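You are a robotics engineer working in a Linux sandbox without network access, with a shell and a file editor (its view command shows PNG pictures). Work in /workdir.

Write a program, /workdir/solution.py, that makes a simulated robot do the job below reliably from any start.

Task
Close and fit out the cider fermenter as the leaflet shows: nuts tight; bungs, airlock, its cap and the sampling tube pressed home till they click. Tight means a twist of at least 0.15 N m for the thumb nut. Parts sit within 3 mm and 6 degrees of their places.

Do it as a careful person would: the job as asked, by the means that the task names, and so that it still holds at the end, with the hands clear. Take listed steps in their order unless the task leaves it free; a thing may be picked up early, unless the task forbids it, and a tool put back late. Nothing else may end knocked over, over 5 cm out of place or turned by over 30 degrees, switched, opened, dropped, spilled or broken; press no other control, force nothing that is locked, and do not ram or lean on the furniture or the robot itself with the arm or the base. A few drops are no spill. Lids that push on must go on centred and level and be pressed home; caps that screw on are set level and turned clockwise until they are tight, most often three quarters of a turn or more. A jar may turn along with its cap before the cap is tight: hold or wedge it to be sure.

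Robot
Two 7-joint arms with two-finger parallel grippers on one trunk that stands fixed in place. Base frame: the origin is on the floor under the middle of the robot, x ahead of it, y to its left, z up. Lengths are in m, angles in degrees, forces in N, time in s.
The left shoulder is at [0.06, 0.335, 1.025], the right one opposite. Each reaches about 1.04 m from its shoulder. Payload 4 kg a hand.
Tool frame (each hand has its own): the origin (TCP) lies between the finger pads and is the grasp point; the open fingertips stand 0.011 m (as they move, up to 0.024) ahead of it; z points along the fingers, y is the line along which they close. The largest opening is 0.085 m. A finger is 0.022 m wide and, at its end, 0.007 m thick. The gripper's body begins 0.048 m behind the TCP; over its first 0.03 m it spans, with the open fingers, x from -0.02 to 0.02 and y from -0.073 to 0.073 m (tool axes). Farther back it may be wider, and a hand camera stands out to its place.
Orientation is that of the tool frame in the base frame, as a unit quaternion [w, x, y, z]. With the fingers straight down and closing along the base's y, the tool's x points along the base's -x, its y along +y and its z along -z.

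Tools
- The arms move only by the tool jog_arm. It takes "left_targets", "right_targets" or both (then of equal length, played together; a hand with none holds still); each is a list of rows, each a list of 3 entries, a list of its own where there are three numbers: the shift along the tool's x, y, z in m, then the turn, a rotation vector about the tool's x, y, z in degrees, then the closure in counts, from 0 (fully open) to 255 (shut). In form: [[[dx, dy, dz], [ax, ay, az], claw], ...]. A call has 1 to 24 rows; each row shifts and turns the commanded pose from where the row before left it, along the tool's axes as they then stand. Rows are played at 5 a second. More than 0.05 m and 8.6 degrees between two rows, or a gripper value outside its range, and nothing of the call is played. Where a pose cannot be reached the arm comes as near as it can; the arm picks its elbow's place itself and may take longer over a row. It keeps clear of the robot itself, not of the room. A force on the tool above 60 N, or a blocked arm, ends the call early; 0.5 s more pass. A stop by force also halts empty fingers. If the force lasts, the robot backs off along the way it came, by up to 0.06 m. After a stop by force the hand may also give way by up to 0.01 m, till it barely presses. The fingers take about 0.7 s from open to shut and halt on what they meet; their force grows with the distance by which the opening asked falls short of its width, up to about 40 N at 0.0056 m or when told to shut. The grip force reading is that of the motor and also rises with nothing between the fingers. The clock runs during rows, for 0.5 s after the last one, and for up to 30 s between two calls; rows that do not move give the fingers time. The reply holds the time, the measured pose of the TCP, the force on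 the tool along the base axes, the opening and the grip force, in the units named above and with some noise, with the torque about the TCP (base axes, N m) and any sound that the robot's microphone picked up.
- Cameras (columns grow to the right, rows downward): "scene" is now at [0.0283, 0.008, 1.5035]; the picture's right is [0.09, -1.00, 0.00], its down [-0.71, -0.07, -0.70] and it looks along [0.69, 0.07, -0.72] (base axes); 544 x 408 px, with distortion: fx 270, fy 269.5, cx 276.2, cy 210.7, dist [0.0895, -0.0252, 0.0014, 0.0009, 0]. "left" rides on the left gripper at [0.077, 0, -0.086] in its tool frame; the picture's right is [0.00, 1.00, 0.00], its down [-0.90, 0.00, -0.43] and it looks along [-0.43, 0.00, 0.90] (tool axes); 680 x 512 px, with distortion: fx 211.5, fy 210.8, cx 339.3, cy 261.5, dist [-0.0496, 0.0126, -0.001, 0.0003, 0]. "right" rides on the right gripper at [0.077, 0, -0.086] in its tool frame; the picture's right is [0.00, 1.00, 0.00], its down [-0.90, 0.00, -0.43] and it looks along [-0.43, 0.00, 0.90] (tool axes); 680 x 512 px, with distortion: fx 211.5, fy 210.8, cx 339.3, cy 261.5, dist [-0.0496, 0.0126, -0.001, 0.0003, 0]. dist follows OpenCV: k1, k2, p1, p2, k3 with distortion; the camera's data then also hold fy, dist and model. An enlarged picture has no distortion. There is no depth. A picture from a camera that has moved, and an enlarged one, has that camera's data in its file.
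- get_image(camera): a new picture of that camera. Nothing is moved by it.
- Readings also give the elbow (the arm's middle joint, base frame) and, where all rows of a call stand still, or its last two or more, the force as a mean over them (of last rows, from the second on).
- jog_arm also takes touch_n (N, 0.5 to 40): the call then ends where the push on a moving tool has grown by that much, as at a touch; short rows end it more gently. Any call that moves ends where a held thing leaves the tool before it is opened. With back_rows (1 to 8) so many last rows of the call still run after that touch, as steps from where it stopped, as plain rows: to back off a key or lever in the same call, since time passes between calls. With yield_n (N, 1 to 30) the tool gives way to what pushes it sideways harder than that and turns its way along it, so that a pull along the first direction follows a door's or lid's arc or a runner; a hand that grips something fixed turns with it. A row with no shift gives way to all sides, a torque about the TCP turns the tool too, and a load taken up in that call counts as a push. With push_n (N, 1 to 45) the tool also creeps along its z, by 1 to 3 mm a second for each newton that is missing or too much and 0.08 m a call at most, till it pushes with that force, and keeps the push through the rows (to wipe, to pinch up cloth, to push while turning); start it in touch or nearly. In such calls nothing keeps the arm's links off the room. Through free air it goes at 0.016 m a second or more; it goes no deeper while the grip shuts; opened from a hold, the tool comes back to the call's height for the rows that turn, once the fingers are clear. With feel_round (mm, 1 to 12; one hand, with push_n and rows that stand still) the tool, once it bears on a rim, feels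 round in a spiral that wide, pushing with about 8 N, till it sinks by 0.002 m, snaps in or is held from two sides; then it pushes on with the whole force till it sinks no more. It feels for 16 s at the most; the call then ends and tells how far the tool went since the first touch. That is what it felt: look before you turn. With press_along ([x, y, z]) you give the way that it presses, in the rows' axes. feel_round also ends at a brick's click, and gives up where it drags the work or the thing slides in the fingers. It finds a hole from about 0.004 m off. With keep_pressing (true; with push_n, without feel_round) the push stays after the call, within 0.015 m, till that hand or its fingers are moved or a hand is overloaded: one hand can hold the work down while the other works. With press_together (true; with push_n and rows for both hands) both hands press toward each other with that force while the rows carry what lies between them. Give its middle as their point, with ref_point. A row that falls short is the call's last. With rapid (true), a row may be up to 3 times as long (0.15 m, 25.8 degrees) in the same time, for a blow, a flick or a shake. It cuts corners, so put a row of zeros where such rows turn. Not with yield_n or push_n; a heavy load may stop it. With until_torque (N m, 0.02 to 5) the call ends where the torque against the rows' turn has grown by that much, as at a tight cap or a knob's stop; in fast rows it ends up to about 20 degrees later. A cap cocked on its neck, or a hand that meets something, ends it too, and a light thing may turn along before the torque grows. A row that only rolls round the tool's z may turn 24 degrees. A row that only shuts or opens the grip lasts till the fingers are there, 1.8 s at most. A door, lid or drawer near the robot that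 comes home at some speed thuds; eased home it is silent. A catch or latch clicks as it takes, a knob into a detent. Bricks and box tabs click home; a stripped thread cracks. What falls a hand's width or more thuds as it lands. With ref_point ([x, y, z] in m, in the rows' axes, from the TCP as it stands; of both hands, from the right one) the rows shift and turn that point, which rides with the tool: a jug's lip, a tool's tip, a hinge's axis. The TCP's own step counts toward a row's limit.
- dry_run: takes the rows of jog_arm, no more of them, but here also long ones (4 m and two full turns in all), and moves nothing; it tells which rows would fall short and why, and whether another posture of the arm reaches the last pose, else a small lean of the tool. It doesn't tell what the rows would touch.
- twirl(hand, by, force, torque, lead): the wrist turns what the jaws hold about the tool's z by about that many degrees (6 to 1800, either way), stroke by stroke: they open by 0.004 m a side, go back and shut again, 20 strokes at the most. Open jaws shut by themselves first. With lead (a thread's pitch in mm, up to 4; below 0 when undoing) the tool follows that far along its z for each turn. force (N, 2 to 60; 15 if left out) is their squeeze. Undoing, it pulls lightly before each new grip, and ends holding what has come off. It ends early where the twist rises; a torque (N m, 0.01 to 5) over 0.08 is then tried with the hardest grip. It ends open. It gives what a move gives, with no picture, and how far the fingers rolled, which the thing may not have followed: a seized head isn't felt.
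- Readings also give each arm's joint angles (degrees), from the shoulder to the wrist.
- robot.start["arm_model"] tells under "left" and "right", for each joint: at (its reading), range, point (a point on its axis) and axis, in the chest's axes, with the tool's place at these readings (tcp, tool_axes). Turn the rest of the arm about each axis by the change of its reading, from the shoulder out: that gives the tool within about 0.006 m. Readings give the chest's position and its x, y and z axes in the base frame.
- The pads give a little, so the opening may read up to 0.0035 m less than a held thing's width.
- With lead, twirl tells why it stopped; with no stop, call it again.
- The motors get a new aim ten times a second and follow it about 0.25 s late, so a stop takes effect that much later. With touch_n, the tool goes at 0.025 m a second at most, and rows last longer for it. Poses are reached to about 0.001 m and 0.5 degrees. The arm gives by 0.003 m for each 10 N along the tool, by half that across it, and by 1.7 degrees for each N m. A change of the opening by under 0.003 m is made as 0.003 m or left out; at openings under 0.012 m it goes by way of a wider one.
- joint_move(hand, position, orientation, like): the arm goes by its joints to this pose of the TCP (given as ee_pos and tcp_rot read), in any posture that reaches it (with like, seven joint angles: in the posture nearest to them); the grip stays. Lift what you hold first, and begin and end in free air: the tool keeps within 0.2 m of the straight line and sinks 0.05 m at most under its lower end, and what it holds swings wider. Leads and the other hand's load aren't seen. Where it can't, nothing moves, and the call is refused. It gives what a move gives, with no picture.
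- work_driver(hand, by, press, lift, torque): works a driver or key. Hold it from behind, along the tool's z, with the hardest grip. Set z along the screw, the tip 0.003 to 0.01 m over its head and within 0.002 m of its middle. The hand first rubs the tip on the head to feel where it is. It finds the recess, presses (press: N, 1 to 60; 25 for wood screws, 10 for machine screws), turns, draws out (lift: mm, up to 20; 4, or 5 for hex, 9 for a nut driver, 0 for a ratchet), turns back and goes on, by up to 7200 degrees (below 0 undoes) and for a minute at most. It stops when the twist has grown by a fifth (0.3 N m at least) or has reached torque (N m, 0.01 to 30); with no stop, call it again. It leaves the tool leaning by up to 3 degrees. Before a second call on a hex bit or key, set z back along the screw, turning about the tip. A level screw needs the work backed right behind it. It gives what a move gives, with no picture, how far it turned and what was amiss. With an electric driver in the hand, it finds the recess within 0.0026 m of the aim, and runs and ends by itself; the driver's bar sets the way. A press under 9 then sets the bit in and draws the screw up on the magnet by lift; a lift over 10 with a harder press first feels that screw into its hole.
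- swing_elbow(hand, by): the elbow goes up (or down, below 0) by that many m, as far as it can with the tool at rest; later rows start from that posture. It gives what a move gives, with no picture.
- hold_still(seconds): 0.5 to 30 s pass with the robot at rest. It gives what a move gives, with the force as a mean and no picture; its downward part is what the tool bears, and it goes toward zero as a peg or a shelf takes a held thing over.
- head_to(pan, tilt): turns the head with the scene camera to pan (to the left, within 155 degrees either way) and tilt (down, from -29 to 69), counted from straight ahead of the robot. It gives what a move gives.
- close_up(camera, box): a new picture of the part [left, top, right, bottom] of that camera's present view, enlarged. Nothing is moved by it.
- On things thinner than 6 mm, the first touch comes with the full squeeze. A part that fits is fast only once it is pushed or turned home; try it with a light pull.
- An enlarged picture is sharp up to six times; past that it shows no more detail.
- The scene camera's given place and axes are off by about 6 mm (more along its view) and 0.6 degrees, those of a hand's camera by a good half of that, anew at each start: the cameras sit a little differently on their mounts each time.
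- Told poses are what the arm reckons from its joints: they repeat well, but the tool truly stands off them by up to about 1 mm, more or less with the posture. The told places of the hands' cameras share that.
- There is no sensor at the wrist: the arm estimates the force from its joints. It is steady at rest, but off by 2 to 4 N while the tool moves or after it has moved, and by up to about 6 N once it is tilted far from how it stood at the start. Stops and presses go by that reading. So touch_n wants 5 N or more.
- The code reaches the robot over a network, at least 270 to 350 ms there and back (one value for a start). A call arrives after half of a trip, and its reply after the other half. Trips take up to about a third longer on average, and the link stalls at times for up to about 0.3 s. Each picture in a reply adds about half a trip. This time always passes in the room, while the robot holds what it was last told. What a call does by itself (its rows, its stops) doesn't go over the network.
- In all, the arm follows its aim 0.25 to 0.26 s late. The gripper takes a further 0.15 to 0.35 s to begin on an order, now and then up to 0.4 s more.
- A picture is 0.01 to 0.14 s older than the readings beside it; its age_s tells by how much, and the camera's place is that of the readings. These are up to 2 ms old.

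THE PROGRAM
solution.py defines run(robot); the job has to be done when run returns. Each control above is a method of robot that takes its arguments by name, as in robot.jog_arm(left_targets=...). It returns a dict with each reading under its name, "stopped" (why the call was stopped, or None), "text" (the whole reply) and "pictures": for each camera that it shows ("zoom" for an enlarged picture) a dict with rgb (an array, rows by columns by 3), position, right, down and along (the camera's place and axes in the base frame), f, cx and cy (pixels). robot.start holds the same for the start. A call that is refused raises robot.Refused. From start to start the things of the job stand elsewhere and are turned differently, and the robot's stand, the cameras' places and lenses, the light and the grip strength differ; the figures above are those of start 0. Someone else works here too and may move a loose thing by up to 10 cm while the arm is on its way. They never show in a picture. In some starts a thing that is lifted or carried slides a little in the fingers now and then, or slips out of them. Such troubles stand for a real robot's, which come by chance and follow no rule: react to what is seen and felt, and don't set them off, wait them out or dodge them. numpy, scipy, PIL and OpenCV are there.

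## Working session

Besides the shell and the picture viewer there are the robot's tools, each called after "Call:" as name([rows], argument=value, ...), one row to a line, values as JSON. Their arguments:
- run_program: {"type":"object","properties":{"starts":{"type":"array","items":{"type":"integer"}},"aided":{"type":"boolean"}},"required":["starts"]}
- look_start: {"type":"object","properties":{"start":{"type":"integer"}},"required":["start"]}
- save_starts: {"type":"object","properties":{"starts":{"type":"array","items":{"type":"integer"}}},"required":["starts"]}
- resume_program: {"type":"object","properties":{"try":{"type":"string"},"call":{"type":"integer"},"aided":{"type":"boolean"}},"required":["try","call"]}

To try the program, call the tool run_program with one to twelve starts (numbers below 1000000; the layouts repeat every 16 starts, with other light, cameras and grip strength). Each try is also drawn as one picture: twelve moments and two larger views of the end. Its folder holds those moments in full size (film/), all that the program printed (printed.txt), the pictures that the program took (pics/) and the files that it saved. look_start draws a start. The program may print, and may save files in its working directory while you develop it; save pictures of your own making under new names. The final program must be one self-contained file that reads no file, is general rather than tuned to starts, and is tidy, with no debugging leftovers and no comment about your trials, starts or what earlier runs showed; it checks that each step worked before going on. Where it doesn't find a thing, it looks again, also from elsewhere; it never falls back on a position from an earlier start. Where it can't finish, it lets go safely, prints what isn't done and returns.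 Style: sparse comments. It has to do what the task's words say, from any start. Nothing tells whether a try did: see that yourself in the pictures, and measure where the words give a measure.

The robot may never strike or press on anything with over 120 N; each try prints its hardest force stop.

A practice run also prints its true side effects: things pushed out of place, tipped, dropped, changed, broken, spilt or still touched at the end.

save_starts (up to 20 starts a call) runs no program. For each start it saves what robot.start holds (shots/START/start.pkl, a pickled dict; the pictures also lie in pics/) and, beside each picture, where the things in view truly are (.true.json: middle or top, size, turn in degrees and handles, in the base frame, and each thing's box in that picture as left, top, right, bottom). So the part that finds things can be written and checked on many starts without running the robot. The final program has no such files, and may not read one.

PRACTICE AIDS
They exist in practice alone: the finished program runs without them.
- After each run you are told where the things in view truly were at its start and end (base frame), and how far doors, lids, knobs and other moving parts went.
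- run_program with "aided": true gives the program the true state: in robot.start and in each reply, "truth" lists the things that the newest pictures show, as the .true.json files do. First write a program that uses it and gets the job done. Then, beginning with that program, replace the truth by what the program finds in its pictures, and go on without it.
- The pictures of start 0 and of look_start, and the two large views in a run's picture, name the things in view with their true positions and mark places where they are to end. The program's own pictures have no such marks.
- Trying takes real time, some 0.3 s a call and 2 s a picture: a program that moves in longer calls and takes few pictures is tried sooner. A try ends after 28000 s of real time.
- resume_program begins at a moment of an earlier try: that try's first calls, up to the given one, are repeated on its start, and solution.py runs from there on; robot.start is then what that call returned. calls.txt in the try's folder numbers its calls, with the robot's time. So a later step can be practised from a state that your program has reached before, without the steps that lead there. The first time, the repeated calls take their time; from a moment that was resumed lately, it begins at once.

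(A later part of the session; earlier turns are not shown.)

```bash
cd /workdir && cat src/a_base.py src/b_shapes.py src/c_parts.py
```

```text
"""Closes and fits out the cider fermenter in the order of its leaflet."""
import numpy as np
import cv2
from scipy import ndimage
from scipy.sparse.csgraph import dijkstra
from scipy.spatial import cKDTree
from scipy.spatial.distance import cdist
from scipy.spatial.transform import Rotation

UP = np.array([0.0, 0.0, 1.0])
HANDS = ("left", "right")
SIDE = {"left": 1.0, "right": -1.0}
OTHER = {"left": "right", "right": "left"}
MAX_GAP = 0.085
CAMERA_AT = np.array([0.077, 0.0, -0.086])
CAMERA_AXES = np.array([[0, -0.9023, -0.431], [1, 0, 0], [0, -0.431, 0.9023]])


class Trouble(Exception):
    """A step did not work out."""


class NoWay(Trouble):
    """An arm cannot get to its goal."""


# ---------------------------------------------------------------- geometry

def unit(v):
    v = np.asarray(v, float)
    return v / np.maximum(np.linalg.norm(v, axis=-1, keepdims=True), 1e-12)


def norm(v):
    return np.linalg.norm(v, axis=-1)


def rot(axis, degrees):
    return Rotation.from_rotvec(unit(axis) * np.radians(degrees)[..., None]).as_matrix()


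def rotvec(R):
    return Rotation.from_matrix(R).as_rotvec()


def pose(R=np.eye(3), p=(0, 0, 0)):
    T = np.zeros(np.broadcast_shapes(np.shape(R)[:-2], np.shape(p)[:-1]) + (4, 4))
    T[..., :3, :3], T[..., :3, 3], T[..., 3, 3] = R, p, 1
    return T


def inv(T):
    return np.linalg.inv(T)


def apply(T, points):
    """Points carried by one pose, or by each of many."""
    shift = T[..., None, :3, 3] if np.ndim(points) > 1 else T[..., :3, 3]
    return np.asarray(points) @ np.swapaxes(T[..., :3, :3], -1, -2) + shift


def shifted(T, by):
    T = T.copy()
    T[..., :3, 3] += by
    return T


def turned(T, R, about):
    return pose(R, about - R @ about) @ T


def angle(a, b):
    return np.degrees(np.arccos(np.clip(np.sum(unit(a) * unit(b), -1), -1, 1)))


def align(a, b):
    """The least rotation that takes direction a to direction b."""
    axis = np.cross(unit(a), unit(b))
    if norm(axis) < 1e-8:
        axis = np.cross(a, [0.6, 0.8, 0.01])
    return rot(axis, angle(a, b))


def heading(degrees):
    a = np.radians(degrees)
    return np.stack([np.cos(a), np.sin(a), np.zeros_like(a)], -1)


def azimuth(v):
    return np.degrees(np.arctan2(v[..., 1], v[..., 0]))


def tool_axes(towards, tilt):
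    """Fingers tilted from straight down towards an azimuth, the camera on that side."""
    return rot(UP, towards) @ rot([0, 1, 0], -tilt) @ np.diag([1.0, -1.0, -1.0])


def between(A, B, s):
    turn = Rotation.from_rotvec(s * rotvec(A[:3, :3].T @ B[:3, :3])).as_matrix()
    return pose(A[:3, :3] @ turn, A[:3, 3] + s * (B[:3, 3] - A[:3, 3]))


# ---------------------------------------------------------------- arms

def spin(axis, a):
    R = np.zeros(np.shape(a) + (3, 3))
    i, j = (axis + 1) % 3, (axis + 2) % 3
    R[..., axis, axis] = 1
    R[..., i, i] = R[..., j, j] = np.cos(a)
    R[..., j, i], R[..., i, j] = np.sin(a), -np.sin(a)
    return R


class Arm:
    """An ideal shoulder-elbow-wrist chain: enough to judge reach and to choose postures."""

    SWIVELS = np.radians(np.arange(-75, 76, 15.0))

    def __init__(self, hand, start):
        model = start["arm_model"][hand]
        points = np.array(model["point"])
        self.side = SIDE[hand]
        self.shoulder = np.array(start["chest position"]) + [*points[0, :2], points[1, 2]]
        self.upper, self.fore = norm(points[3] - points[1]), norm(points[5] - points[3])
        self.tool = norm(np.array(model["tcp"]) - points[5])
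        self.limits = np.array(model["range"])
        self.signs = np.array([-self.side, 1, self.side, 1, self.side, 1, self.side])

    def forward(self, joints):
        """Tool poses, elbows and wrists."""
        q = (np.radians(joints) * self.signs).T
        R = spin(2, q[0]) @ spin(1, q[1])
        elbow = self.shoulder + self.upper * R[..., 2]
        R = R @ spin(2, q[2]) @ spin(1, q[3])
        wrist = elbow + self.fore * R[..., 2]
        R = R @ spin(2, q[4]) @ spin(1, q[5]) @ spin(2, q[6] + np.pi)
        return pose(R, wrist + self.tool * R[..., 2]), elbow, wrist

    def slack(self, T):
        """How much farther the arm could stretch at these poses."""
        wrist = T[..., :3, 3] - self.tool * T[..., :3, 2]
        return self.upper + self.fore - norm(wrist - self.shoulder)

    def solve(self, T, near=None):
        """Best joint angles for each pose, and their cost (infinite if out of reach)."""
        T = np.reshape(T, (-1, 1, 4, 4))
        wrist = T[..., :3, 3] - self.tool * T[..., :3, 2] - self.shoulder
        span = norm(wrist)[..., None]
        d = wrist / span
        reach = np.minimum(span, self.upper + self.fore - 1e-4)
        along = (self.upper ** 2 - self.fore ** 2 + reach ** 2) / (2 * reach)
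        high = unit(UP - d * d[..., 2:])
        swivel = self.SWIVELS[None, :, None]
        out = np.cos(swivel) * high + np.sin(swivel) * self.side * np.cross(high, d)
        elbow = along * d + np.sqrt(np.maximum(self.upper ** 2 - along ** 2, 0)) * out
        u, f = unit(elbow), unit(reach * d - elbow)
        q1, q2 = np.arctan2(u[..., 1], u[..., 0]), np.arccos(u[..., 2])
        R = spin(2, q1) @ spin(1, q2)
        f = np.einsum("...ji,...j->...i", R, f)
        q3, q4 = np.arctan2(f[..., 1], f[..., 0]), np.arccos(np.clip(f[..., 2], -1, 1))
        W = np.swapaxes(R @ spin(2, q3) @ spin(1, q4), -1, -2) @ T[..., :3, :3]
        q5, q6 = np.arctan2(W[..., 1, 2], W[..., 0, 2]), np.arccos(np.clip(W[..., 2, 2], -1, 1))
        q7 = np.arctan2(W[..., 2, 1], -W[..., 2, 0]) - np.pi
        q = np.degrees(np.stack([q1, q2, q3, q4, q5, q6, q7], -1))
        q = np.concatenate([q, q * [1, 1, 1, 1, 1, -1, 1] + [0, 0, 0, 0, 180, 0, 180]], 1)
        q = (q * self.signs + 180) % 360 - 180
        margin = np.minimum(q - self.limits[:, 0], self.limits[:, 1] - q)
        cost = (np.maximum(1 - margin / [40, 20, 40, 15, 40, 15, 40], 0) ** 2).sum(-1) * 2
        cost += np.tile((np.degrees(self.SWIVELS) - 15) / 90, 2) ** 2
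        cost += ((q[..., 4] / 180) ** 2 + (q[..., 6] / 180) ** 2) * 0.5
        cost += np.maximum(1 - np.abs(q[..., 5]) / 25, 0) + 0.3 * (q[..., 5] < 0)
        if near is not None:
            cost += np.abs(q - near).max(-1) / 150
        cost[(margin.min(-1) < 1.5) | (span[..., 0] > self.upper + self.fore - 0.001)] = np.inf
        best, rows = cost.argmin(1), np.arange(len(q))
        return q[rows, best], cost[rows, best]


# ---------------------------------------------------------------- shapes (given in mm, kept in m)

class Piece:
    """A solid made from a plane figure."""

    CELL = 0.0002

    def draw(self, figure):
        self.low = figure.min(0) - 3 * self.CELL
        size = ((figure.max(0) - self.low) / self.CELL).astype(int) + 5
        mask = np.zeros(size[::-1], np.uint8)
        cv2.fillPoly(mask, [np.round((figure - self.low) / self.CELL * 16).astype(np.int32)], 1, shift=4)
        self.mask = ndimage.binary_erosion(mask, iterations=2)

    def within(self, a, b):
        i = np.clip(((b - self.low[1]) / self.CELL + 0.5).astype(int), 0, self.mask.shape[0] - 1)
        j = np.clip(((a - self.low[0]) / self.CELL + 0.5).astype(int), 0, self.mask.shape[1] - 1)
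        return self.mask[i, j]

    def crossed(self, points, rays, ends):
        """Which of these stretches of rays pass through the piece."""
        mid = np.sum((self.middle - points) * rays, -1)
        half = np.sqrt(np.maximum(self.radius ** 2 - norm(self.middle - points) ** 2 + mid ** 2, 0))
        slope = np.where(np.abs(rays[:, 2]) < 1e-6, 1e-6, rays[:, 2])
        levels = np.sort((self.heights - points[:, 2:]) / slope[:, None], 1)
        t0 = np.maximum(np.maximum(mid - half, levels[:, 0]), 0.0)
        t1 = np.minimum(np.minimum(mid + half, levels[:, 1]), ends)
        hit = t1 > t0
        if hit.any():
            t = t0[hit, None] + (t1 - t0)[hit, None] * np.linspace(0.02, 0.98, 26)
            hit[hit] = self.holds(points[hit, None] + t[..., None] * rays[hit, None]).any(1)
        return hit


def along_outline(corners, spacing):
    """Points and directions along a polyline."""
    steps = np.diff(corners, axis=0)
    marks = np.concatenate([[0], np.cumsum(norm(steps))])
    count = max(int(marks[-1] / spacing + 0.5123), 1)
    s = (np.arange(count) + 0.5) / count * marks[-1]
    k = np.searchsorted(marks, s) - 1
    return corners[k] + unit(steps[k]) * (s - marks[k])[:, None], unit(steps[k])


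class Round(Piece):
    """A solid of revolution: (radius, height) corners, from its underside outward and up."""

    def __init__(self, profile, colour=None, at=(0, 0), lines=(), quiet=(), plain=False):
        p = self.profile = np.array(profile, float) / 1000
        self.colour, self.at = colour, np.array([*at, 0]) / 1000
        self.heights = np.array([p[:, 1].min(), p[:, 1].max()])
        self.middle = self.at + UP * self.heights.mean()
        self.radius = np.hypot(p[:, 0].max(), np.ptp(self.heights) / 2)
        self.draw(np.where(p == [0, np.inf], [-0.001, 0], p))
        steps = np.roll(p, -1, 0) - p
        bent = (angle(steps, np.roll(steps, 1, 0)) > 25) & (not plain)
        self.circles = [c for k, c in enumerate(p) if bent[k] and c[0] > 0 and k not in quiet]
        self.circles += [np.array(c) / 1000 for c in lines]
        self.walls = [(a, d) for a, d in zip(p, steps) if d[1] > 0.0012 and a[0] > 0 and not plain]

    def holds(self, P):
        return self.within(np.hypot(P[..., 0] - self.at[0], P[..., 1] - self.at[1]), P[..., 2])

    def edges(self, eye, spacing):
        eye = eye - self.at
        facing, points, tangents = azimuth(eye), [np.zeros((0, 3))], [np.zeros((0, 3))]
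        for r, z in self.circles:
            count = max(int(2 * np.pi * r / spacing), 6)
            out = heading(facing + (np.arange(count) + 0.5) * 360 / count)
            points.append(r * out + z * UP)
            tangents.append(np.cross(UP, out))
        for a, d in self.walls:
            c = (a[0] - (a[1] - eye[2]) * d[0] / d[1]) / max(np.hypot(*eye[:2]), 1e-6)
            if abs(c) < 0.95:
                rz = along_outline(np.array([a, a + d]), spacing)[0]
                for out in heading(facing + np.degrees(np.arccos(c)) * np.array([1, -1])):
                    points.append(rz[:, :1] * out + rz[:, 1:] * UP)
                    tangents.append(np.tile(unit(d[0] * out + d[1] * UP), (len(rz), 1)))
        return np.vstack(points) + self.at, np.vstack(tangents)

    def skin(self, spacing):
        points = []
        for a, b in zip(self.profile, np.roll(self.profile, -1, 0)):
            if max(a[0], b[0]) > 0:
                for r, z in np.linspace(a, b, int(norm(b - a) / spacing) + 1, endpoint=False):
                    count = int(2 * np.pi * r / spacing) + 3
                    points.append(r * heading(np.arange(count) * 360 / count) + z * UP)
        return np.vstack(points) + self.at


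class Slab(Piece):
    """An outline between two heights, with a bore in its middle."""

    CELL = 0.0003

    def __init__(self, outline, bottom, top, colour=None, bore=0):
        self.outline, self.colour, self.bore = np.array(outline, float) / 1000, colour, bore / 1000
        self.heights = np.array([bottom, top]) / 1000
        self.middle = np.array([*(self.outline.min(0) + self.outline.max(0)) / 2, self.heights.mean()])
        self.radius = np.hypot(norm(self.outline - self.middle[:2]).max(), np.ptp(self.heights) / 2)
        self.draw(self.outline)

    def holds(self, P):
        level = np.abs(P[..., 2] - self.middle[2]) < np.ptp(self.heights) / 2 - 0.0003
        return level & self.within(P[..., 0], P[..., 1]) & (norm(P[..., :2]) >= self.bore)

    def edges(self, eye, spacing):
        xy, d = along_outline(np.vstack([self.outline, self.outline[:1]]), spacing)
        points = [np.column_stack([xy, np.full(len(xy), z)]) for z in self.heights]
        return np.vstack(points), np.tile(np.column_stack([d, np.zeros(len(d))]), (2, 1))

    def skin(self, spacing):
        low, high = self.outline.min(0), self.outline.max(0)
        x, y = np.meshgrid(np.arange(low[0], high[0], spacing), np.arange(low[1], high[1], spacing))
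        inside = self.within(x, y) & (np.hypot(x, y) >= self.bore)
        face = np.column_stack([x[inside], y[inside], np.full(inside.sum(), self.heights[1])])
        return np.vstack([face, self.edges(UP, spacing)[0]])


class Shape:
    def __init__(self, *pieces):
        self.pieces, self.skins, self.sketches = pieces, {}, {}
        points = self.skin(0.004)
        self.middle = (points.min(0) + points.max(0)) / 2
        self.radius = norm(points - self.middle).max()
        self.height = points[:, 2].max()
        self.round = all(isinstance(p, Round) and not p.at.any() for p in pieces)
        self.hollow = self.round and self.radius > 3 * self.height
        self.main = max((p for p in pieces if p.colour), key=lambda p: p.mask.shape[1] * p.CELL, default=None)
        self.solid = not self.hollow and any(p.colour != "wood" for p in pieces)

    def skin(self, grain):
        if grain not in self.skins:
            self.skins[grain] = np.vstack([p.skin(grain) for p in self.pieces])
        return self.skins[grain]

    def hides(self, points, eye):
        rays, hidden = unit(eye - points), np.zeros(len(points), bool)
        near = norm(np.cross(self.middle - points, rays)) < self.radius
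        if near.any():
            for piece in self.pieces:
                hidden[near] |= piece.crossed(points[near], rays[near], norm(eye - points[near]))
        return hidden

    def edges(self, eye, spacing):
        """Points on the edges that show from the eye, and the edges' directions there."""
        points, tangents = map(np.vstack, zip(*[p.edges(eye, spacing) for p in self.pieces]))
        seen = ~self.hides(points, eye)
        return points[seen], tangents[seen]

    def patches(self, eye, count):
        """Points well inside the coloured faces that show from the eye, and their colours."""
        points, colours = [], []
        for piece in (p for p in self.pieces if p.colour):
            P = np.random.default_rng(0).permutation(piece.skin(self.radius / 14))[:10 * count]
            P = P[~self.hides(P, eye)]
            rays = unit(eye - P)
            across = unit(np.cross(rays, [0.1, 0.2, 1]))
            for aside in (across, -across, np.cross(rays, across), np.cross(across, rays)):
                inside = piece.crossed(P + 0.0012 * aside - 0.02 * rays, rays, np.full(len(P), 0.03))
                P = np.where(inside[:, None], P, np.nan)
            points.append(P[np.isfinite(P[:, 0])][:count if piece is self.main else count // 2])
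            colours += [piece.colour] * len(points[-1])
        return np.vstack(points), np.array(colours)

    def lumps(self, T):
        return [apply(T, p.skin(p.radius / 4)) for p in self.pieces]

    def sketch(self, eye):
        """A few edge points and coloured points, as seen from about that side."""
        R = spin(2, np.arctan2(eye[1], eye[0]) * self.round)
        side = tuple(np.round(unit((eye - self.middle) @ R) * (10 if self.round else 5)))
        if side not in self.sketches:
            eye = self.middle + unit(side) * max(0.35, 3 * self.radius)
            points, tangents = self.edges(eye, self.radius / 20)
            step = len(points) // 90 + 1
            self.sketches[side] = (points[::step], tangents[::step], *self.patches(eye, 24))
        *vectors, colours = self.sketches[side]
        return (*[v @ R.T for v in vectors], colours)


class Group(Shape):
    """Shapes that stand fast together."""

    def __init__(self, members):
        self.members = members
        super().__init__()

    def skin(self, grain):
        return np.vstack([apply(T, shape.skin(grain)) for shape, T in self.members])

    def hides(self, points, eye):
        return np.any([shape.hides(apply(inv(T), points), apply(inv(T), eye)) for shape, T in self.members], 0)

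    def edges(self, eye, spacing):
        found = [(shape.edges(apply(inv(T), eye), spacing), T) for shape, T in self.members]
        points = np.vstack([apply(T, p) for (p, _), T in found])
        seen = ~self.hides(points, eye)
        return points[seen], np.vstack([d @ T[:3, :3].T for (_, d), T in found])[seen]


def arc(centre, radius, first, last, count=9):
    return (np.array(centre) + radius * heading(np.linspace(first, last, count))[:, :2]).tolist()


def rod(radius, bottom, top, **more):
    return Round([(0, bottom), (radius, bottom), (radius, top), (0, top)], **more)


def eared_disc(radius, ear, stud, pin):
    """The outline of the lid, and of the flange under it."""
    slant, neck = np.degrees(np.arctan2(stud, pin)), np.degrees(np.arcsin(ear / radius))
    return (arc((0, 0), radius, 180 + neck, 360 - neck, 40) + arc((stud, 0), ear, -90, slant)
            + arc((0, pin), ear, slant, 180 - slant) + arc((-stud, 0), ear, 180 - slant, 270))


# ---------------------------------------------------------------- the things of the job

SEAT, LID_LEVEL, STUD_TOP, BOARD = 0.1456, 0.1546, 0.172, 0.010
STUDS = np.array([[-0.083, 0, 0], [0.083, 0, 0]])
LID_PLATE, PORT_TOP, PLUG, BUNG_HEIGHT = 0.008, 0.0185, 0.014, 0.027
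PORTS = {"red": (90, 16.5, 11.0), "blue": (210, 14.8, 9.4), "yellow": (330, 13.05, 7.7)}
BOARD_HALF = np.array([0.135, 0.14])
HOLDERS = {"red": (-105, 19, 11.5), "blue": (-53, 17, 9.9), "yellow": (-1, 15.7, 8.2)}
NUTS = ("first nut", "second nut")


def port_at(colour):
    return 0.031 * heading(float(PORTS[colour][0]))


def make_jar():
    flange = Slab(eared_disc(70, 14, 83, 80), 131.8, 145.6, "white", bore=62)
    rim = Round([(48.7, 131.8), (66, 131.8), (66, 148.6), (62.5, 148.6), (60.7, 146.6), (60.7, 145.6), (48.7, 145.6)],
                "white", quiet=(0, 1, 4), lines=[(66, 145.6)])
    pin = Round([(0, 145.6), (3.86, 145.6), (3.86, 172), (2.5, 175), (0, 175)], "black", (0, 80), quiet=(2,))
    pieces = [flange, rim, pin, rod(64, 0, 130, plain=True)]
    for at in STUDS[:, :2] * 1000:
        stud = [(0, 154.6), (3, 154.6), (3, 170.4), (2, 171.9), (0, 171.9)]
        pieces += [rod(9, 145.6, 154.6, at=at), Round(stud, at=at, quiet=(2,), lines=[(3, 160.9)])]
    return Shape(*pieces)


def make_lid():
    pieces = [Slab(eared_disc(66, 14, 83, 80), 0, 8.1, "white")]
    for colour, (_, outer, inner) in PORTS.items():
        collar = [(inner, 8.1), (outer, 8.1), (outer, 18.5), (inner + 0.8, 18.5), (inner, 17.7)]
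        pieces.append(Round(collar, at=port_at(colour)[:2] * 1000, quiet=(0, 3), lines=[(outer, 12.5)]))
    for at, r in (((-83, 0), 3.64), ((83, 0), 3.64), ((0, 80), 4.6)):
        pieces.append(Round([(r, 7), (r + 1, 7), (r + 1, 8.1), (r, 8.1)], at=at, quiet=(0, 1, 2)))
    return Shape(*pieces)


def make_board(*posts):
    corners = BOARD_HALF * [[-1, -1], [1, -1], [1, 1], [-1, 1]] * 1000
    pieces = [Round([(bore, 10), (r, 10), (r, top), (bore, top)], "wood", at, quiet=(0,)) for at, r, bore, top in posts]
    return Shape(Slab(corners, 0, 10, "board"), *pieces)


def make_bung(colour, head, bore):
    plug = PORTS[colour][2]
    profile = [(bore, 0), (plug - 1.8, 0), (plug, 6), (plug, 14), (head, 14), (head, 26), (head - 1, 27),
               (bore + 1.5, 27), (bore, 25.1)]
    return Shape(Round(profile, colour, quiet=(0,)))


def make_shapes():
    nut = Shape(Round([(3.3, 0), (7, 0), (7, 6), (3.3, 6)], "brass", quiet=(3,)),
                Round([(3.3, 6), (12.9, 6), (12.9, 18), (3.3, 18)], "black", quiet=(0,)))
    body = [(0, 0), (2.4, 0), (4, 2.6), (4, 23), (6.7, 23), (16, 29), (16, 66), (14.5, 66), (14.5, 32), (4, 32),
            (4, 71.2), (2.6, 74), (0, 74)]
    shapes = {
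        "jar": make_jar(),
        "lid board": make_board(*[((x, -95), r, bore, 25) for x, r, bore in HOLDERS.values()]),
        "airlock board": make_board(((-95, 0), 11, 4.5, 80), ((-95, 90), 9.6, 2.8, 80), ((-95, -90), 11.5, 4.8, 34)),
        "lid": make_lid(),
        "seal ring": Shape(Round([(50.3, 0), (60.2, 0), (60.2, 8.8), (50.3, 8.8)], "orange")),
        "airlock cap": Shape(Round([(16.4, 0), (19.5, 0), (19.5, 22.6), (18.1, 24), (0, 24), (0, 21), (16.4, 21)], "red")),
        "red bung": make_bung("red", 15, 4.45),
        "blue bung": make_bung("blue", 12.9, 2.4),
        "yellow bung": make_bung("yellow", 11.3, 3.9),
        "bell": Shape(Round([(8.4, 0), (9.6, 0), (9.6, 34), (0, 34), (0, 31), (8.4, 31)], "green", lines=[(9.6, 31)])),
        "sampling tube": Shape(Round([(0, 0), (2.4, 0), (3.5, 2.5), (3.5, 88), (0, 88)], quiet=(3,)),
                               Round([(0, 88), (8, 88), (8, 107), (5, 110), (0, 110)], "black"),
                               Round([(0, 110), (3.6, 110), (3.6, 114.5), (2.6, 120), (0, 120)])),
        "airlock body": Shape(Round(body, "pale", quiet=(2, 8, 9, 10), lines=[(16, 32)])),
        "thermometer": Shape(rod(2, 0, 96, colour="pale"), rod(5, 96, 104), rod(19, 104, 116, colour="pale")),
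    }
    return {**shapes, **{name: nut for name in NUTS}}


class Fitting:
    """Where a part belongs on the one that takes it, how deep it goes in, and where it may be held.

    Bands are (bottom, top, width) or (bottom, top, width, x, y); spares serve only to pass the part to the other hand.
    The fingers stay above the part's level "keep", and let go of it "drop" above its place."""

    def __init__(self, parent, at, entry, keep, bands, spares=(), lean=60, drop=0.0, rest=0.0, pressed=False):
        self.parent, self.at, self.entry, self.keep = parent, pose(p=at), entry / 1000, keep / 1000
        self.bands, self.spares, self.lean, self.drop, self.pressed = list(bands), list(spares), lean, drop / 1000, pressed
        self.rest = rest / 1000


def make_fittings():
    collars = [(8.1, 18.5, 2 * PORTS[c][1], *port_at(c)[:2] * 1000) for c in PORTS]
    fittings = {
        "seal ring": Fitting("jar", UP * SEAT, 3, 1.5, [(0, 8.8, 11.2, 0, 54.6)], lean=30, drop=2.5),
        "lid": Fitting("jar", UP * LID_LEVEL, 20.4, 8.1, collars, lean=40),
    }
    for name, stud in zip(NUTS, STUDS):
        fittings[name] = Fitting("jar", stud + UP * (LID_LEVEL + LID_PLATE), 9.4, 0, [(6, 18, 27)], [(0, 6, 14)], lean=20, rest=6)
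    for colour, head in (("red", 30), ("blue", 25.8), ("yellow", 22.6)):
        fittings[colour + " bung"] = Fitting("lid", port_at(colour) + UP * (PORT_TOP - PLUG), 14, 14.5, [(14, 26, head)],
                                             [(5, 14, 2 * PORTS[colour][2])], rest=11.5, pressed=True)
    stem = [(z, z + 28, 4) for z in (12, 40, 68)]
    fittings.update({
        "airlock body": Fitting("red bung", UP * 0.004, 23, 24, [(29, 50, 32), (45, 66, 32)], [(3, 23, 8)], rest=18, pressed=True),
        "bell": Fitting("airlock body", UP * 0.043, 23, 21, [(17, 34, 19.2)], [(0, 17, 19.2)], lean=70, drop=3),
        "airlock cap": Fitting("airlock body", UP * 0.058, 8, -5, [(0, 23, 39)], rest=7, pressed=True),
        "thermometer": Fitting("blue bung", UP * -0.069, 96, 97, [(104, 116, 38)], stem, lean=70),
        "sampling tube": Fitting("yellow bung", UP * -0.061, 88, 89, [(88, 107, 16)], [(z, z + 28, 7) for z in (30, 58)], rest=80, pressed=True),
    })
    return fittings
```

```bash
cd /workdir && cat src/e_find.py src/g_paths.py src/h_grips.py
```

```text
# ---------------------------------------------------------------- finding shapes in pictures

def agreement(view, shape, poses, blur, screened=False):
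    """How well edges and colours of the picture bear out each of some like poses, and how much of the shape shows."""
    first = poses[0]
    points, tangents, patches, colours = shape.sketch(apply(inv(first), view.eye))
    P, pixel = apply(first, points), view.pixel(apply(first, shape.middle))
    step = view.project(P + 0.001 * tangents @ first[:3, :3].T) - view.project(P)
    weights, shades = norm(step) / norm(step).sum(), np.full(len(patches), 1 / max(len(patches), 1))
    if screened:
        weights, shades = weights * view.shows(P), shades * view.shows(apply(first, patches))
    uv = view.project(apply(poses, points))
    edges = (np.sum(sample(view.grain(blur / pixel), uv) * doubled(unit(step)), -1) * view.framed(uv)) @ -weights
    uv, colour = view.project(apply(poses, patches)), np.zeros(len(poses))
    for name in set(colours):
        k = colours == name
        colour += (sample(view.like(name), uv[:, k]) * view.framed(uv[:, k])) @ shades[k]
    return edges, colour, shades.sum()


def colour_factor(share):
    return np.minimum(share + 0.45, 1) * np.minimum(share / 0.25, 1)


def mouth_sign(views, shape, T):
    """Above zero if the ends of a cup are dark and light as its pose demands."""
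    vote = 0.0
    for view in views:
        facing = unit(view.eye - apply(T, shape.middle)) @ T[:3, 2]
        end = apply(T, 0.003 * heading(np.arange(0, 360, 60.0)) + UP * shape.height * (facing > 0))
        wall = apply(T, shape.sketch(apply(inv(T), view.eye))[2])
        if view.shows(end).all() and len(wall):
            inside, around = (sample(view.hues[..., 2], view.project(P)[None]) for P in (end, wall))
            vote += facing * np.clip(np.median(inside) - np.percentile(around, 80) + 0.45, -0.3, 0.3)
    return vote


def attitudes(shape):
    """Ways in which a shape may stand or lie."""
    if not shape.round:
        return rot(UP, np.arange(0, 360, 6.0))
    step = 15 if shape.height > 0.05 else 30
    rings = [(8, 60)] if shape.hollow else [(25, 45), (55, 30), (85, step), (110, 30)]
    axes = [UP, *([] if shape.hollow else [-UP]), *[-sight(np.arange(0, 360.0, s), np.full(360 // s, t)) for t, s in rings]]
    return np.array([align(UP, axis) for axis in np.vstack(axes)])


def sight(towards, slant):
    """The direction that looks down, slanted towards an azimuth."""
    slant = np.radians(slant)[..., None]
    return heading(np.asarray(towards, float)) * np.sin(slant) - UP * np.cos(slant)


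def spots(views, shape, supports, count):
    """Places where a patch of the shape's colour and size shows in all views that look there."""
    main = shape.main
    cell = max(0.003, main.radius / 10)
    r = np.hypot(*np.mgrid[-20:21, -20:21]) * cell / main.radius
    inner, outer = (np.abs(r - 0.9) < 0.1, np.abs(r - 0.5) < 0.2) if shape.hollow else (r < 0.6, np.abs(r - 1.5) < 0.35)
    kernel = (inner / inner.sum() - 0.8 * outer / outer.sum()).astype(np.float32)
    images = []
    for view in views:
        free = ~view.covered([(s, T) for s, T in view.screens if s.solid])
        if shape.round:
            paper = view.patches(ndimage.binary_opening(free & (view.like("white") > 0.5), iterations=2), supports[0][0], 0.005)
            free &= ~ndimage.binary_dilation(paper, iterations=5)
        images.append(np.dstack([view.like(main.colour) * free, free]).astype(np.float32))
    rests = -((shape.skin(0.004) - main.middle) @ attitudes(shape)[:, 2].T).min(0)
    found = []
    for level, there in supports:
        for z in level + np.unique(np.round(rests / 0.008)) * 0.008:
            votes = sum(view.laid_flat(image, z, cell) for view, image in zip(views, images))
            merit = cv2.filter2D(votes[..., 0] / (votes[..., 1] + 1.5), -1, kernel)
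            peaks = np.argwhere((merit == cv2.dilate(merit, np.ones((7, 7)))) & (merit > 0.06))
            places = np.column_stack([MAP_CORNER + peaks * cell, np.full(len(peaks), z)])
            found += [(merit[i, j], p) for (i, j), p, ok in zip(peaks, places, there(places)) if ok]
    kept = []
    for _, place in sorted(found, key=lambda f: -f[0]):
        if len(kept) < count and all(norm((place - p)[:2]) > 0.9 * main.radius for p in kept):
            kept.append(place)
    return kept


def guesses(views, shape, spot, supports):
    """Likely poses of a shape near a spot, with their merits. Supports are levels and tests of where they lie."""
    main, found = shape.main, []
    steps = np.linspace(-1, 1, 9 if shape.round else 13) * main.radius * (0.6 if main.radius < 0.03 else 0.3)
    grid = np.stack(np.meshgrid(steps, steps, [0.0]), -1).reshape(-1, 3) + spot * (1, 1, 0)
    for R in attitudes(shape):
        rest = -((shape.skin(0.004) - main.middle) @ R[2]).min()
        places = [grid + UP * (level + rest) for level, there in supports if there(grid).any() and abs(level + rest - spot[2]) < 0.05]
        if places:
            poses = pose(R, np.vstack(places) - R @ main.middle)
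            edges, colour, _ = np.mean([np.broadcast_arrays(*agreement(v, shape, poses, 0.8 * (steps[1] - steps[0]))) for v in views], 0)
            merit = (edges + 0.2) * (colour_factor(colour) + 0.3 * colour)
            found.append((merit.max(), poses[merit.argmax()]))
    return found


def distinct(shape, found, count):
    """The best guesses that differ in their attitudes."""
    kept, k = [], 2 if shape.round else 0
    for merit, T in sorted(found, key=lambda f: -f[0]):
        if merit > 0.08 and len(kept) < count and all(angle(K[:3, k], T[:3, k]) > 40 for K in kept):
            kept.append(T)
    return kept


def home_in(shape, T, views, reach=0.006, turn=True):
    """Random steps, smaller and smaller, towards the pose that suits all views best."""
    dice = np.random.default_rng(1)
    for size in reach * np.array([1, 0.6, 0.35, 0.2]):
        pivot, steps = apply(T, shape.main.middle), dice.normal(size=(150, 3))
        steps[0] = 0
        for turning in {False, turn}:
            if turning:
                free = steps - np.outer(steps @ T[:3, 2], T[:3, 2]) if shape.round else steps * UP
                turns = Rotation.from_rotvec(free * min(size / shape.main.radius * 0.8, 0.3)).as_matrix()
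                poses = turned(T, turns, apply(T, shape.main.middle))
            else:
                poses = shifted(np.tile(T, (len(steps), 1, 1)), steps * size * (1, 1, 1 if shape.round else 0.4))
            scores = [agreement(view, shape, poses, max(size / 2, 0.001), True) for view in views]
            T = poses[np.argmax(sum(edges + 0.7 * colour for edges, colour, _ in scores))]
    return T


# ---------------------------------------------------------------- getting about

class Thing:
    def __init__(self, name, shape, T):
        self.name, self.shape, self.T = name, shape, T

    @property
    def points(self):
        return apply(self.T, self.shape.skin(0.004))

    @property
    def middle(self):
        return apply(self.T, self.shape.middle)


class Mover(Rig):
    """Moves the arms so that they keep off the table and what stands on it."""

    MARGIN = 0.025

    def __init__(self, robot):
        super().__init__(robot)
        self.things, self.clutter, self.table = {}, np.zeros((0, 3)), None
        self.held = {hand: None for hand in HANDS}
        self.claims = {hand: [] for hand in HANDS}
        self.dice = np.random.default_rng(0)

    def obstacles(self, *without, fine=False):
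        clouds = [apply(t.T, t.shape.skin(0.002 if fine and t.shape.round else 0.004)) for name, t in self.things.items() if name not in without]
        return np.vstack(clouds + [self.clutter, np.zeros((1, 3))])

    def balls(self, hand, joints, gap=None, fingers=True):
        """Centres and radii of balls that cover the arm and its load, in each posture."""
        T, elbow, wrist = self.arms[hand].forward(joints)
        balls = hand_balls(self.gap(hand) if gap is None else gap)[0 if fingers else 8:]
        if self.held[hand] and fingers:
            load = self.held[hand].points
            load = load[np.unique(np.round(load / 0.012), axis=0, return_index=True)[1]]
            balls = np.vstack([balls, np.column_stack([load, np.full(len(load), 0.004)])])
        shoulder = self.arms[hand].shoulder
        links = [wrist + s * (elbow - wrist) for s in np.linspace(0.15, 1, 6)] + [elbow + s * (shoulder - elbow) for s in (0.2, 0.4)]
        centres = np.concatenate([apply(T, balls[:, :3]), np.stack(links, 1)], 1)
        return centres, np.concatenate([balls[:, 3], np.full(len(links), 0.055)])

    def busy(self, hand):
        return bool(self.held[hand] or self.claims[hand])

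    def room_for(self, hand, aside=False, without=(), alone=False):
        """A function that tells how much room the arm has in each of some postures.

        The other arm counts as parked if this one is to be alone, or if it is idle and may be set aside."""
        tree = cKDTree(self.obstacles(*without), balanced_tree=False, compact_nodes=False)
        other = OTHER[hand]
        postures = [self.parking(other)[1]] if alone or (aside and not self.busy(other)) else [self.joints(other), *self.claims[other]]
        others, sizes = self.balls(other, np.array(postures))
        others, sizes = others.reshape(-1, 3), np.tile(sizes, len(postures))

        def room(joints, gap=None, fingers=True):
            centres, radii = self.balls(hand, joints, gap, fingers)
            free = np.minimum(tree.query(centres, distance_upper_bound=0.1)[0], 0.1)
            free = np.minimum(free, centres[..., 2] - self.table)
            apart = cdist(centres.reshape(-1, 3), others) - sizes
            free = np.minimum(free, apart.min(1).reshape(free.shape) - 0.015)
            trunk = np.maximum(centres[..., 0] - 0.15, np.abs(centres[..., 1]) - 0.2)
            return (np.minimum(free, trunk) - radii).min(1)
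        return room

    def way(self, hand, goal, detour):
        """A short clear way through a net of random postures, or None."""
        arm, room = self.arms[hand], self.room_for(hand)
        ends = np.array([self.joints(hand), goal])
        places, spare = arm.forward(ends)[0][:, :3, 3], room(ends)
        edge = min(*places[:, 0], 0.6) - 0.02 if self.held[hand] else -1

        def clear(postures):
            tcp = arm.forward(postures)[0][:, :3, 3]
            need = np.minimum((spare + 0.25 * cdist(tcp, places)).min(1) - 0.003, self.MARGIN)
            return (room(postures) > need) & (tcp[:, 0] > edge)

        def passable(a, b):
            postures = np.linspace(a, b, int(np.abs(b - a).max() / 2.5) + 2)
            return clear(postures[2::6]).all() and clear(postures).all() if len(postures) > 2 else True

        if not detour and passable(*ends):
            return [goal]
        for spread in (12, 25, 35):
            shares = np.clip(self.dice.uniform(-0.4, 1.4, (260, 1)), 0, 1)
            nodes = ends[0] + shares * (goal - ends[0])
            nodes += (self.parking(hand)[1] - nodes) * self.dice.uniform(0, 1, (260, 1)) ** 4 * (spread > 12)
            nodes += spread * self.dice.uniform(0.2, 1, (260, 1)) * self.dice.normal([0, -0.6, 0, 0, 0, 0, 0], 1, (260, 7))
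            nodes = np.clip(nodes, arm.limits[:, 0] + 6, arm.limits[:, 1] - 6)
            nodes = np.vstack([ends, nodes[clear(nodes)][:130]])
            lengths, known = cdist(nodes, nodes, "chebyshev") + 0.2 * cdist(nodes, nodes, "cityblock") + 15, set()
            lengths[0, 1] = 0
            for _ in range(400):
                before, chain = dijkstra(lengths, indices=0, return_predecessors=True)[1], [1]
                while chain[-1] > 0:
                    chain.append(before[chain[-1]])
                if chain[-1] < 0:
                    break
                for b, a in zip(chain, chain[1:]):
                    if (a, b) not in known and not passable(nodes[a], nodes[b]):
                        lengths[a, b] = lengths[b, a] = 0
                        break
                    known.add((a, b))
                else:
                    return list(nodes[chain[-2::-1]])

    def legs(self, hand, a, b):
        """Splits a straight way in joint space into legs that stay near their chords."""
        tcp = self.arms[hand].forward(np.linspace(a, b, 15))[0][:, :3, 3]
        if norm(tcp - np.linspace(tcp[0], tcp[-1], 15)).max() < 0.14 and tcp[:, 2].min() > min(tcp[0, 2], tcp[-1, 2]) - 0.03:
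            return [b]
        return self.legs(hand, a, (a + b) / 2) + self.legs(hand, (a + b) / 2, b)

    def travel(self, hand, T, goal=None, alone=False):
        """Moves through joint space; the other arm makes way if it has to."""
        arm = self.arms[hand]
        if goal is None:
            goal, cost = (x[0] for x in arm.solve(T, self.joints(hand)))
            if not np.isfinite(cost):
                raise Trouble(f"the {hand} hand cannot reach its goal")
        if not alone and not self.busy(OTHER[hand]):
            way = np.linspace(self.joints(hand), goal, 12)[2:]
            if np.any(self.room_for(hand)(way) < np.minimum(self.room_for(hand, True)(way) - 0.001, self.MARGIN)):
                self.park(OTHER[hand])
        for attempt in range(4):
            start = self.joints(hand)
            way = self.way(hand, goal, attempt > 0)
            if way is None:
                break
            stops = [q for a, b in zip([start] + way, way) for q in self.legs(hand, a, b)]
            try:
                for q in stops:
                    reply = self.swing(hand, T if q is stops[-1] else arm.forward(q)[0], q)
                    if reply["stopped"]:
                        raise Trouble(f"the {hand} arm was stopped on its way: {reply['stopped']}")
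                return
            except self.robot.Refused:
                continue
        raise NoWay(f"no clear way for the {hand} arm")

    def look(self, hand, target, sights, distances, spread=0.0, faults=None):
        """Brings the hand's camera to look at the target along one of the sights; faults weigh against each."""
        sights = np.atleast_2d(sights)
        faults = np.zeros(len(sights)) if faults is None else faults
        half = np.degrees(np.arctan(spread / min(distances)))
        poses, costs = [], []
        for line, fault in zip(sights, faults):
            base = rot(line, np.arange(0, 360, 30.0)) @ tool_axes(azimuth(line), angle(line, -UP))
            for aim in np.unique(np.clip([0, 20, 40], half - 18, max(40 - half, half - 18))):
                R = base @ rot([0, 1, 0], aim)
                poses += [pose(R, target - d * line - R @ CAMERA_AT) for d in distances]
                costs += [np.full(len(R), fault + 4 * (d - distances[0])) for d in distances]
        poses = np.vstack(poses)
        joints, cost = self.arms[hand].solve(poses, self.joints(hand))
        cost += np.concatenate(costs)
        cost += 3 * np.maximum(-poses[:, 1, 3] * SIDE[hand], 0) + 1.5 * np.maximum(poses[:, 2, 2], 0)
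        ranks, room, found = np.argsort(cost)[:np.isfinite(cost).sum()], self.room_for(hand, True), {}
        while len(ranks) and cost[ranks[0]] < min(found.values(), default=np.inf):
            some, ranks = ranks[:300], ranks[300:]
            spare = room(joints[some], MAX_GAP)
            some, spare = some[spare > self.MARGIN], spare[spare > self.MARGIN]
            if len(some):
                blocked = self.room_for(hand)(joints[some], MAX_GAP) < self.MARGIN
                found.update(zip(some, cost[some] + 1.5 * blocked + 1.5 * np.maximum(1 - spare / 0.06, 0)))
        for _ in range(3):
            if found:
                best = min(found, key=found.get)
                try:
                    return self.travel(hand, poses[best], joints[best])
                except NoWay:
                    found = {k: cost for k, cost in found.items() if np.abs(joints[k] - joints[best]).max() > 35}
        raise Trouble(f"the {hand} hand finds no place to look from")

    def parking(self, hand):
        T = pose(tool_axes(-15.0 * SIDE[hand], 35.0), [0.5, 0.52 * SIDE[hand], self.table + 0.36])
        return T, self.arms[hand].solve(T)[0][0]

    def park(self, hand):
        T, joints = self.parking(hand)
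        if np.abs(self.joints(hand) - joints).max() > 8:
            self.travel(hand, T, joints, alone=True)


# ---------------------------------------------------------------- choosing grips

SPINS = pose(rot(UP, np.arange(0, 360, 15.0)))
PLAY = 0.005


def backed(T, by):
    return shifted(T, -by * T[..., :3, 2])


class Grips:
    """Ways to take a part between the pads: tool poses in the part's frame, their widths and their faults."""

    def __init__(self, G, width, cost, kind):
        self.G, self.width, self.cost, self.kind = G, width, cost, kind
        self.tips = np.array([[[x, y * (w / 2 + 0.004), fingertip(w) - z] for x in (-0.011, 0.011) for y in (-1, 1) for z in (0, 0.036)]
                              for w in width]).reshape(-1, 8, 3)

    def only(self, chosen):
        return Grips(self.G[chosen], self.width[chosen], self.cost[chosen], self.kind[chosen])

    def lowest(self):
        return (self.tips @ self.G[:, 2, :3, None])[..., 0].min(1) + self.G[:, 2, 3]

    @classmethod
    def on_bands(cls, shape, bands):
        tilts = [0, 5, 10, 15, 20, 27, 35, 45, 60, 75, 90, 105, 120, 135, 150, 165] if shape.round else [0, 8, 14, 20, 28]
        tilts += [-t for t in tilts[1:]] + [180] * shape.round
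        asides, depths = (0, -3, 3, -6, 6, -10, 10, -14, 14), (-5, -3, -1, 0.5, 2, 3.5, 5, 7, 9, 12, 15)
        offsets, found = np.array([[x, 0, -d] for x in asides for d in depths]) / 1000, []
        for band in np.array([[*b, 0, 0][:5] for b in bands]) / 1000:
            length, width, centre = band[1] - band[0], band[2], np.array([*band[3:], band[:2].mean()])
            for tilt in tilts:
                R = tool_axes(0.0, float(tilt))
                x, _, z = np.moveaxis(offsets[:, None] + np.linspace(-0.5, 0.5, 40)[:, None] * length * R[2], -1, 0)
                inside = np.minimum(0.011 - np.abs(x), np.minimum(-z, 0.034 + z))
                contact = length * np.clip(0.5 + inside / 0.001, 0, 1).mean(1)
                cost = 2.5 * np.maximum(1 - contact / 0.014, 0) ** 2 + np.maximum(1 - inside.max(1) / 0.007, 0) ** 2 + np.abs(offsets[:, 0]) * 10
                G = pose(R, -(offsets + UP * fingertip(width)) @ R.T)
                order = [k for k in np.argsort(cost) if contact[k] > 0.004 and inside[k].max() > 0.003 and (shape.round or not offsets[k, 0])]
                for spun in pose(p=centre) @ SPINS[:1 if shape.round else None]:
                    levers = 0 if shape.round else 25 * abs((shape.middle * (1, 0.5, 1) - centre) @ spun[:3, 0])
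                    kind = len(found) and found[-1][3] + 1
                    found += [(spun @ G[k], width, cost[k] + levers, kind) for k in order]
        return cls(*map(np.array, zip(*found)))


class Site:
    """How well a hand can hold a part at one pose, for each grip and each spin about the part's axis."""

    def __init__(self, mover, hand, grips, thing, lift, floor, without):
        self.arm, self.grips, self.thing, self.lift = mover.arms[hand], grips, thing, lift
        self.tools = thing.T @ SPINS[:None if thing.shape.round else 1] @ grips.G[:, None]
        self.cloud = mover.obstacles(*without, fine=True)
        self.cloud = self.cloud[norm(self.cloud - thing.middle) < 0.3]
        tips = grips.tips[:, None] @ np.swapaxes(self.tools[..., :3, :3], -1, -2) + self.tools[..., None, :3, 3]
        low = (tips[..., 2] - floor(tips)).min(-1)
        slack = np.minimum(self.arm.slack(self.tools), self.arm.slack(shifted(self.tools, lift)))
        self.cost = 0.8 * np.maximum(1 - low / 0.004, 0) ** 2 + np.maximum(1 - slack / 0.03, 0) ** 2
        self.cost[(low < 0.0012) | (slack < 0.004)] = np.inf
        self.joints = np.zeros((grips.kind.max(initial=0) + 1, self.cost.shape[1], 7))
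        faults = np.full(self.joints.shape[:2], np.inf)
        rows, spins = np.nonzero(np.isfinite(self.cost))
        first = np.unique(grips.kind[rows] * len(SPINS) + spins, return_index=True)[1]
        if len(first):
            rows, spins = rows[first], spins[first]
            joints, cost = self.arm.solve(self.tools[rows, spins])
            lifted, more = self.arm.solve(shifted(self.tools[rows, spins], lift), joints[:, None])
            room = mover.room_for(hand, without=without, alone=True)(joints, fingers=False)
            cost = (cost + more) / 2 + np.maximum(1 - room / 0.02, 0) ** 2 * 0.5
            cost[(room < -0.004) | (np.abs(lifted - joints).max(1) > 50)] = np.inf
            self.joints[grips.kind[rows], spins], faults[grips.kind[rows], spins] = joints, cost
        self.cost += faults[grips.kind]

    def best(self, k, strictness=1.0):
        """Cost, tool pose and joint angles of the best spin at which the hand is clear of everything."""
        width, found = self.grips.width[k], (np.inf, None, None)
        hand = Gripper(width + 2 * PLAY, tip=fingertip(width))
        for s in np.argsort(self.cost[k])[:8]:
            if self.cost[k, s] < found[0]:
                cost = self.cost[k, s] + hand.tightness(apply(inv(self.tools[k, s]), self.cloud), strictness)
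                if cost < found[0]:
                    found = (cost, self.tools[k, s], self.joints[self.grips.kind[k], s])
        return found


def ranked(grips, sites, tries=70, patience=3):
    """Grips that suit all these sites, the best first, each with what the sites make of it."""
    hope, found = grips.cost + sum(site.cost.min(1) for site in sites), []
    for _ in range(tries if len(hope) else 0):
        k = hope.argmin()
        if hope[k] == np.inf or (len(found) > patience and hope[k] > min(f[0] for f in found) + 0.3):
            break
        hope[k] = np.inf
        hope[grips.kind == grips.kind[k]] += 0.12 if patience < tries else 0.4
        outcomes = []
        if Gripper(grips.width[k] + 0.002).tightness(apply(inv(grips.G[k]), sites[0].thing.shape.skin(0.004)), 0.3) == np.inf:
            continue
        for site in sites:
            outcomes.append(site.best(k))
            if outcomes[-1][0] == np.inf:
                break
        else:
            found.append((grips.cost[k] + sum(o[0] for o in outcomes), k, outcomes))
    return sorted(found, key=lambda f: f[0])
```

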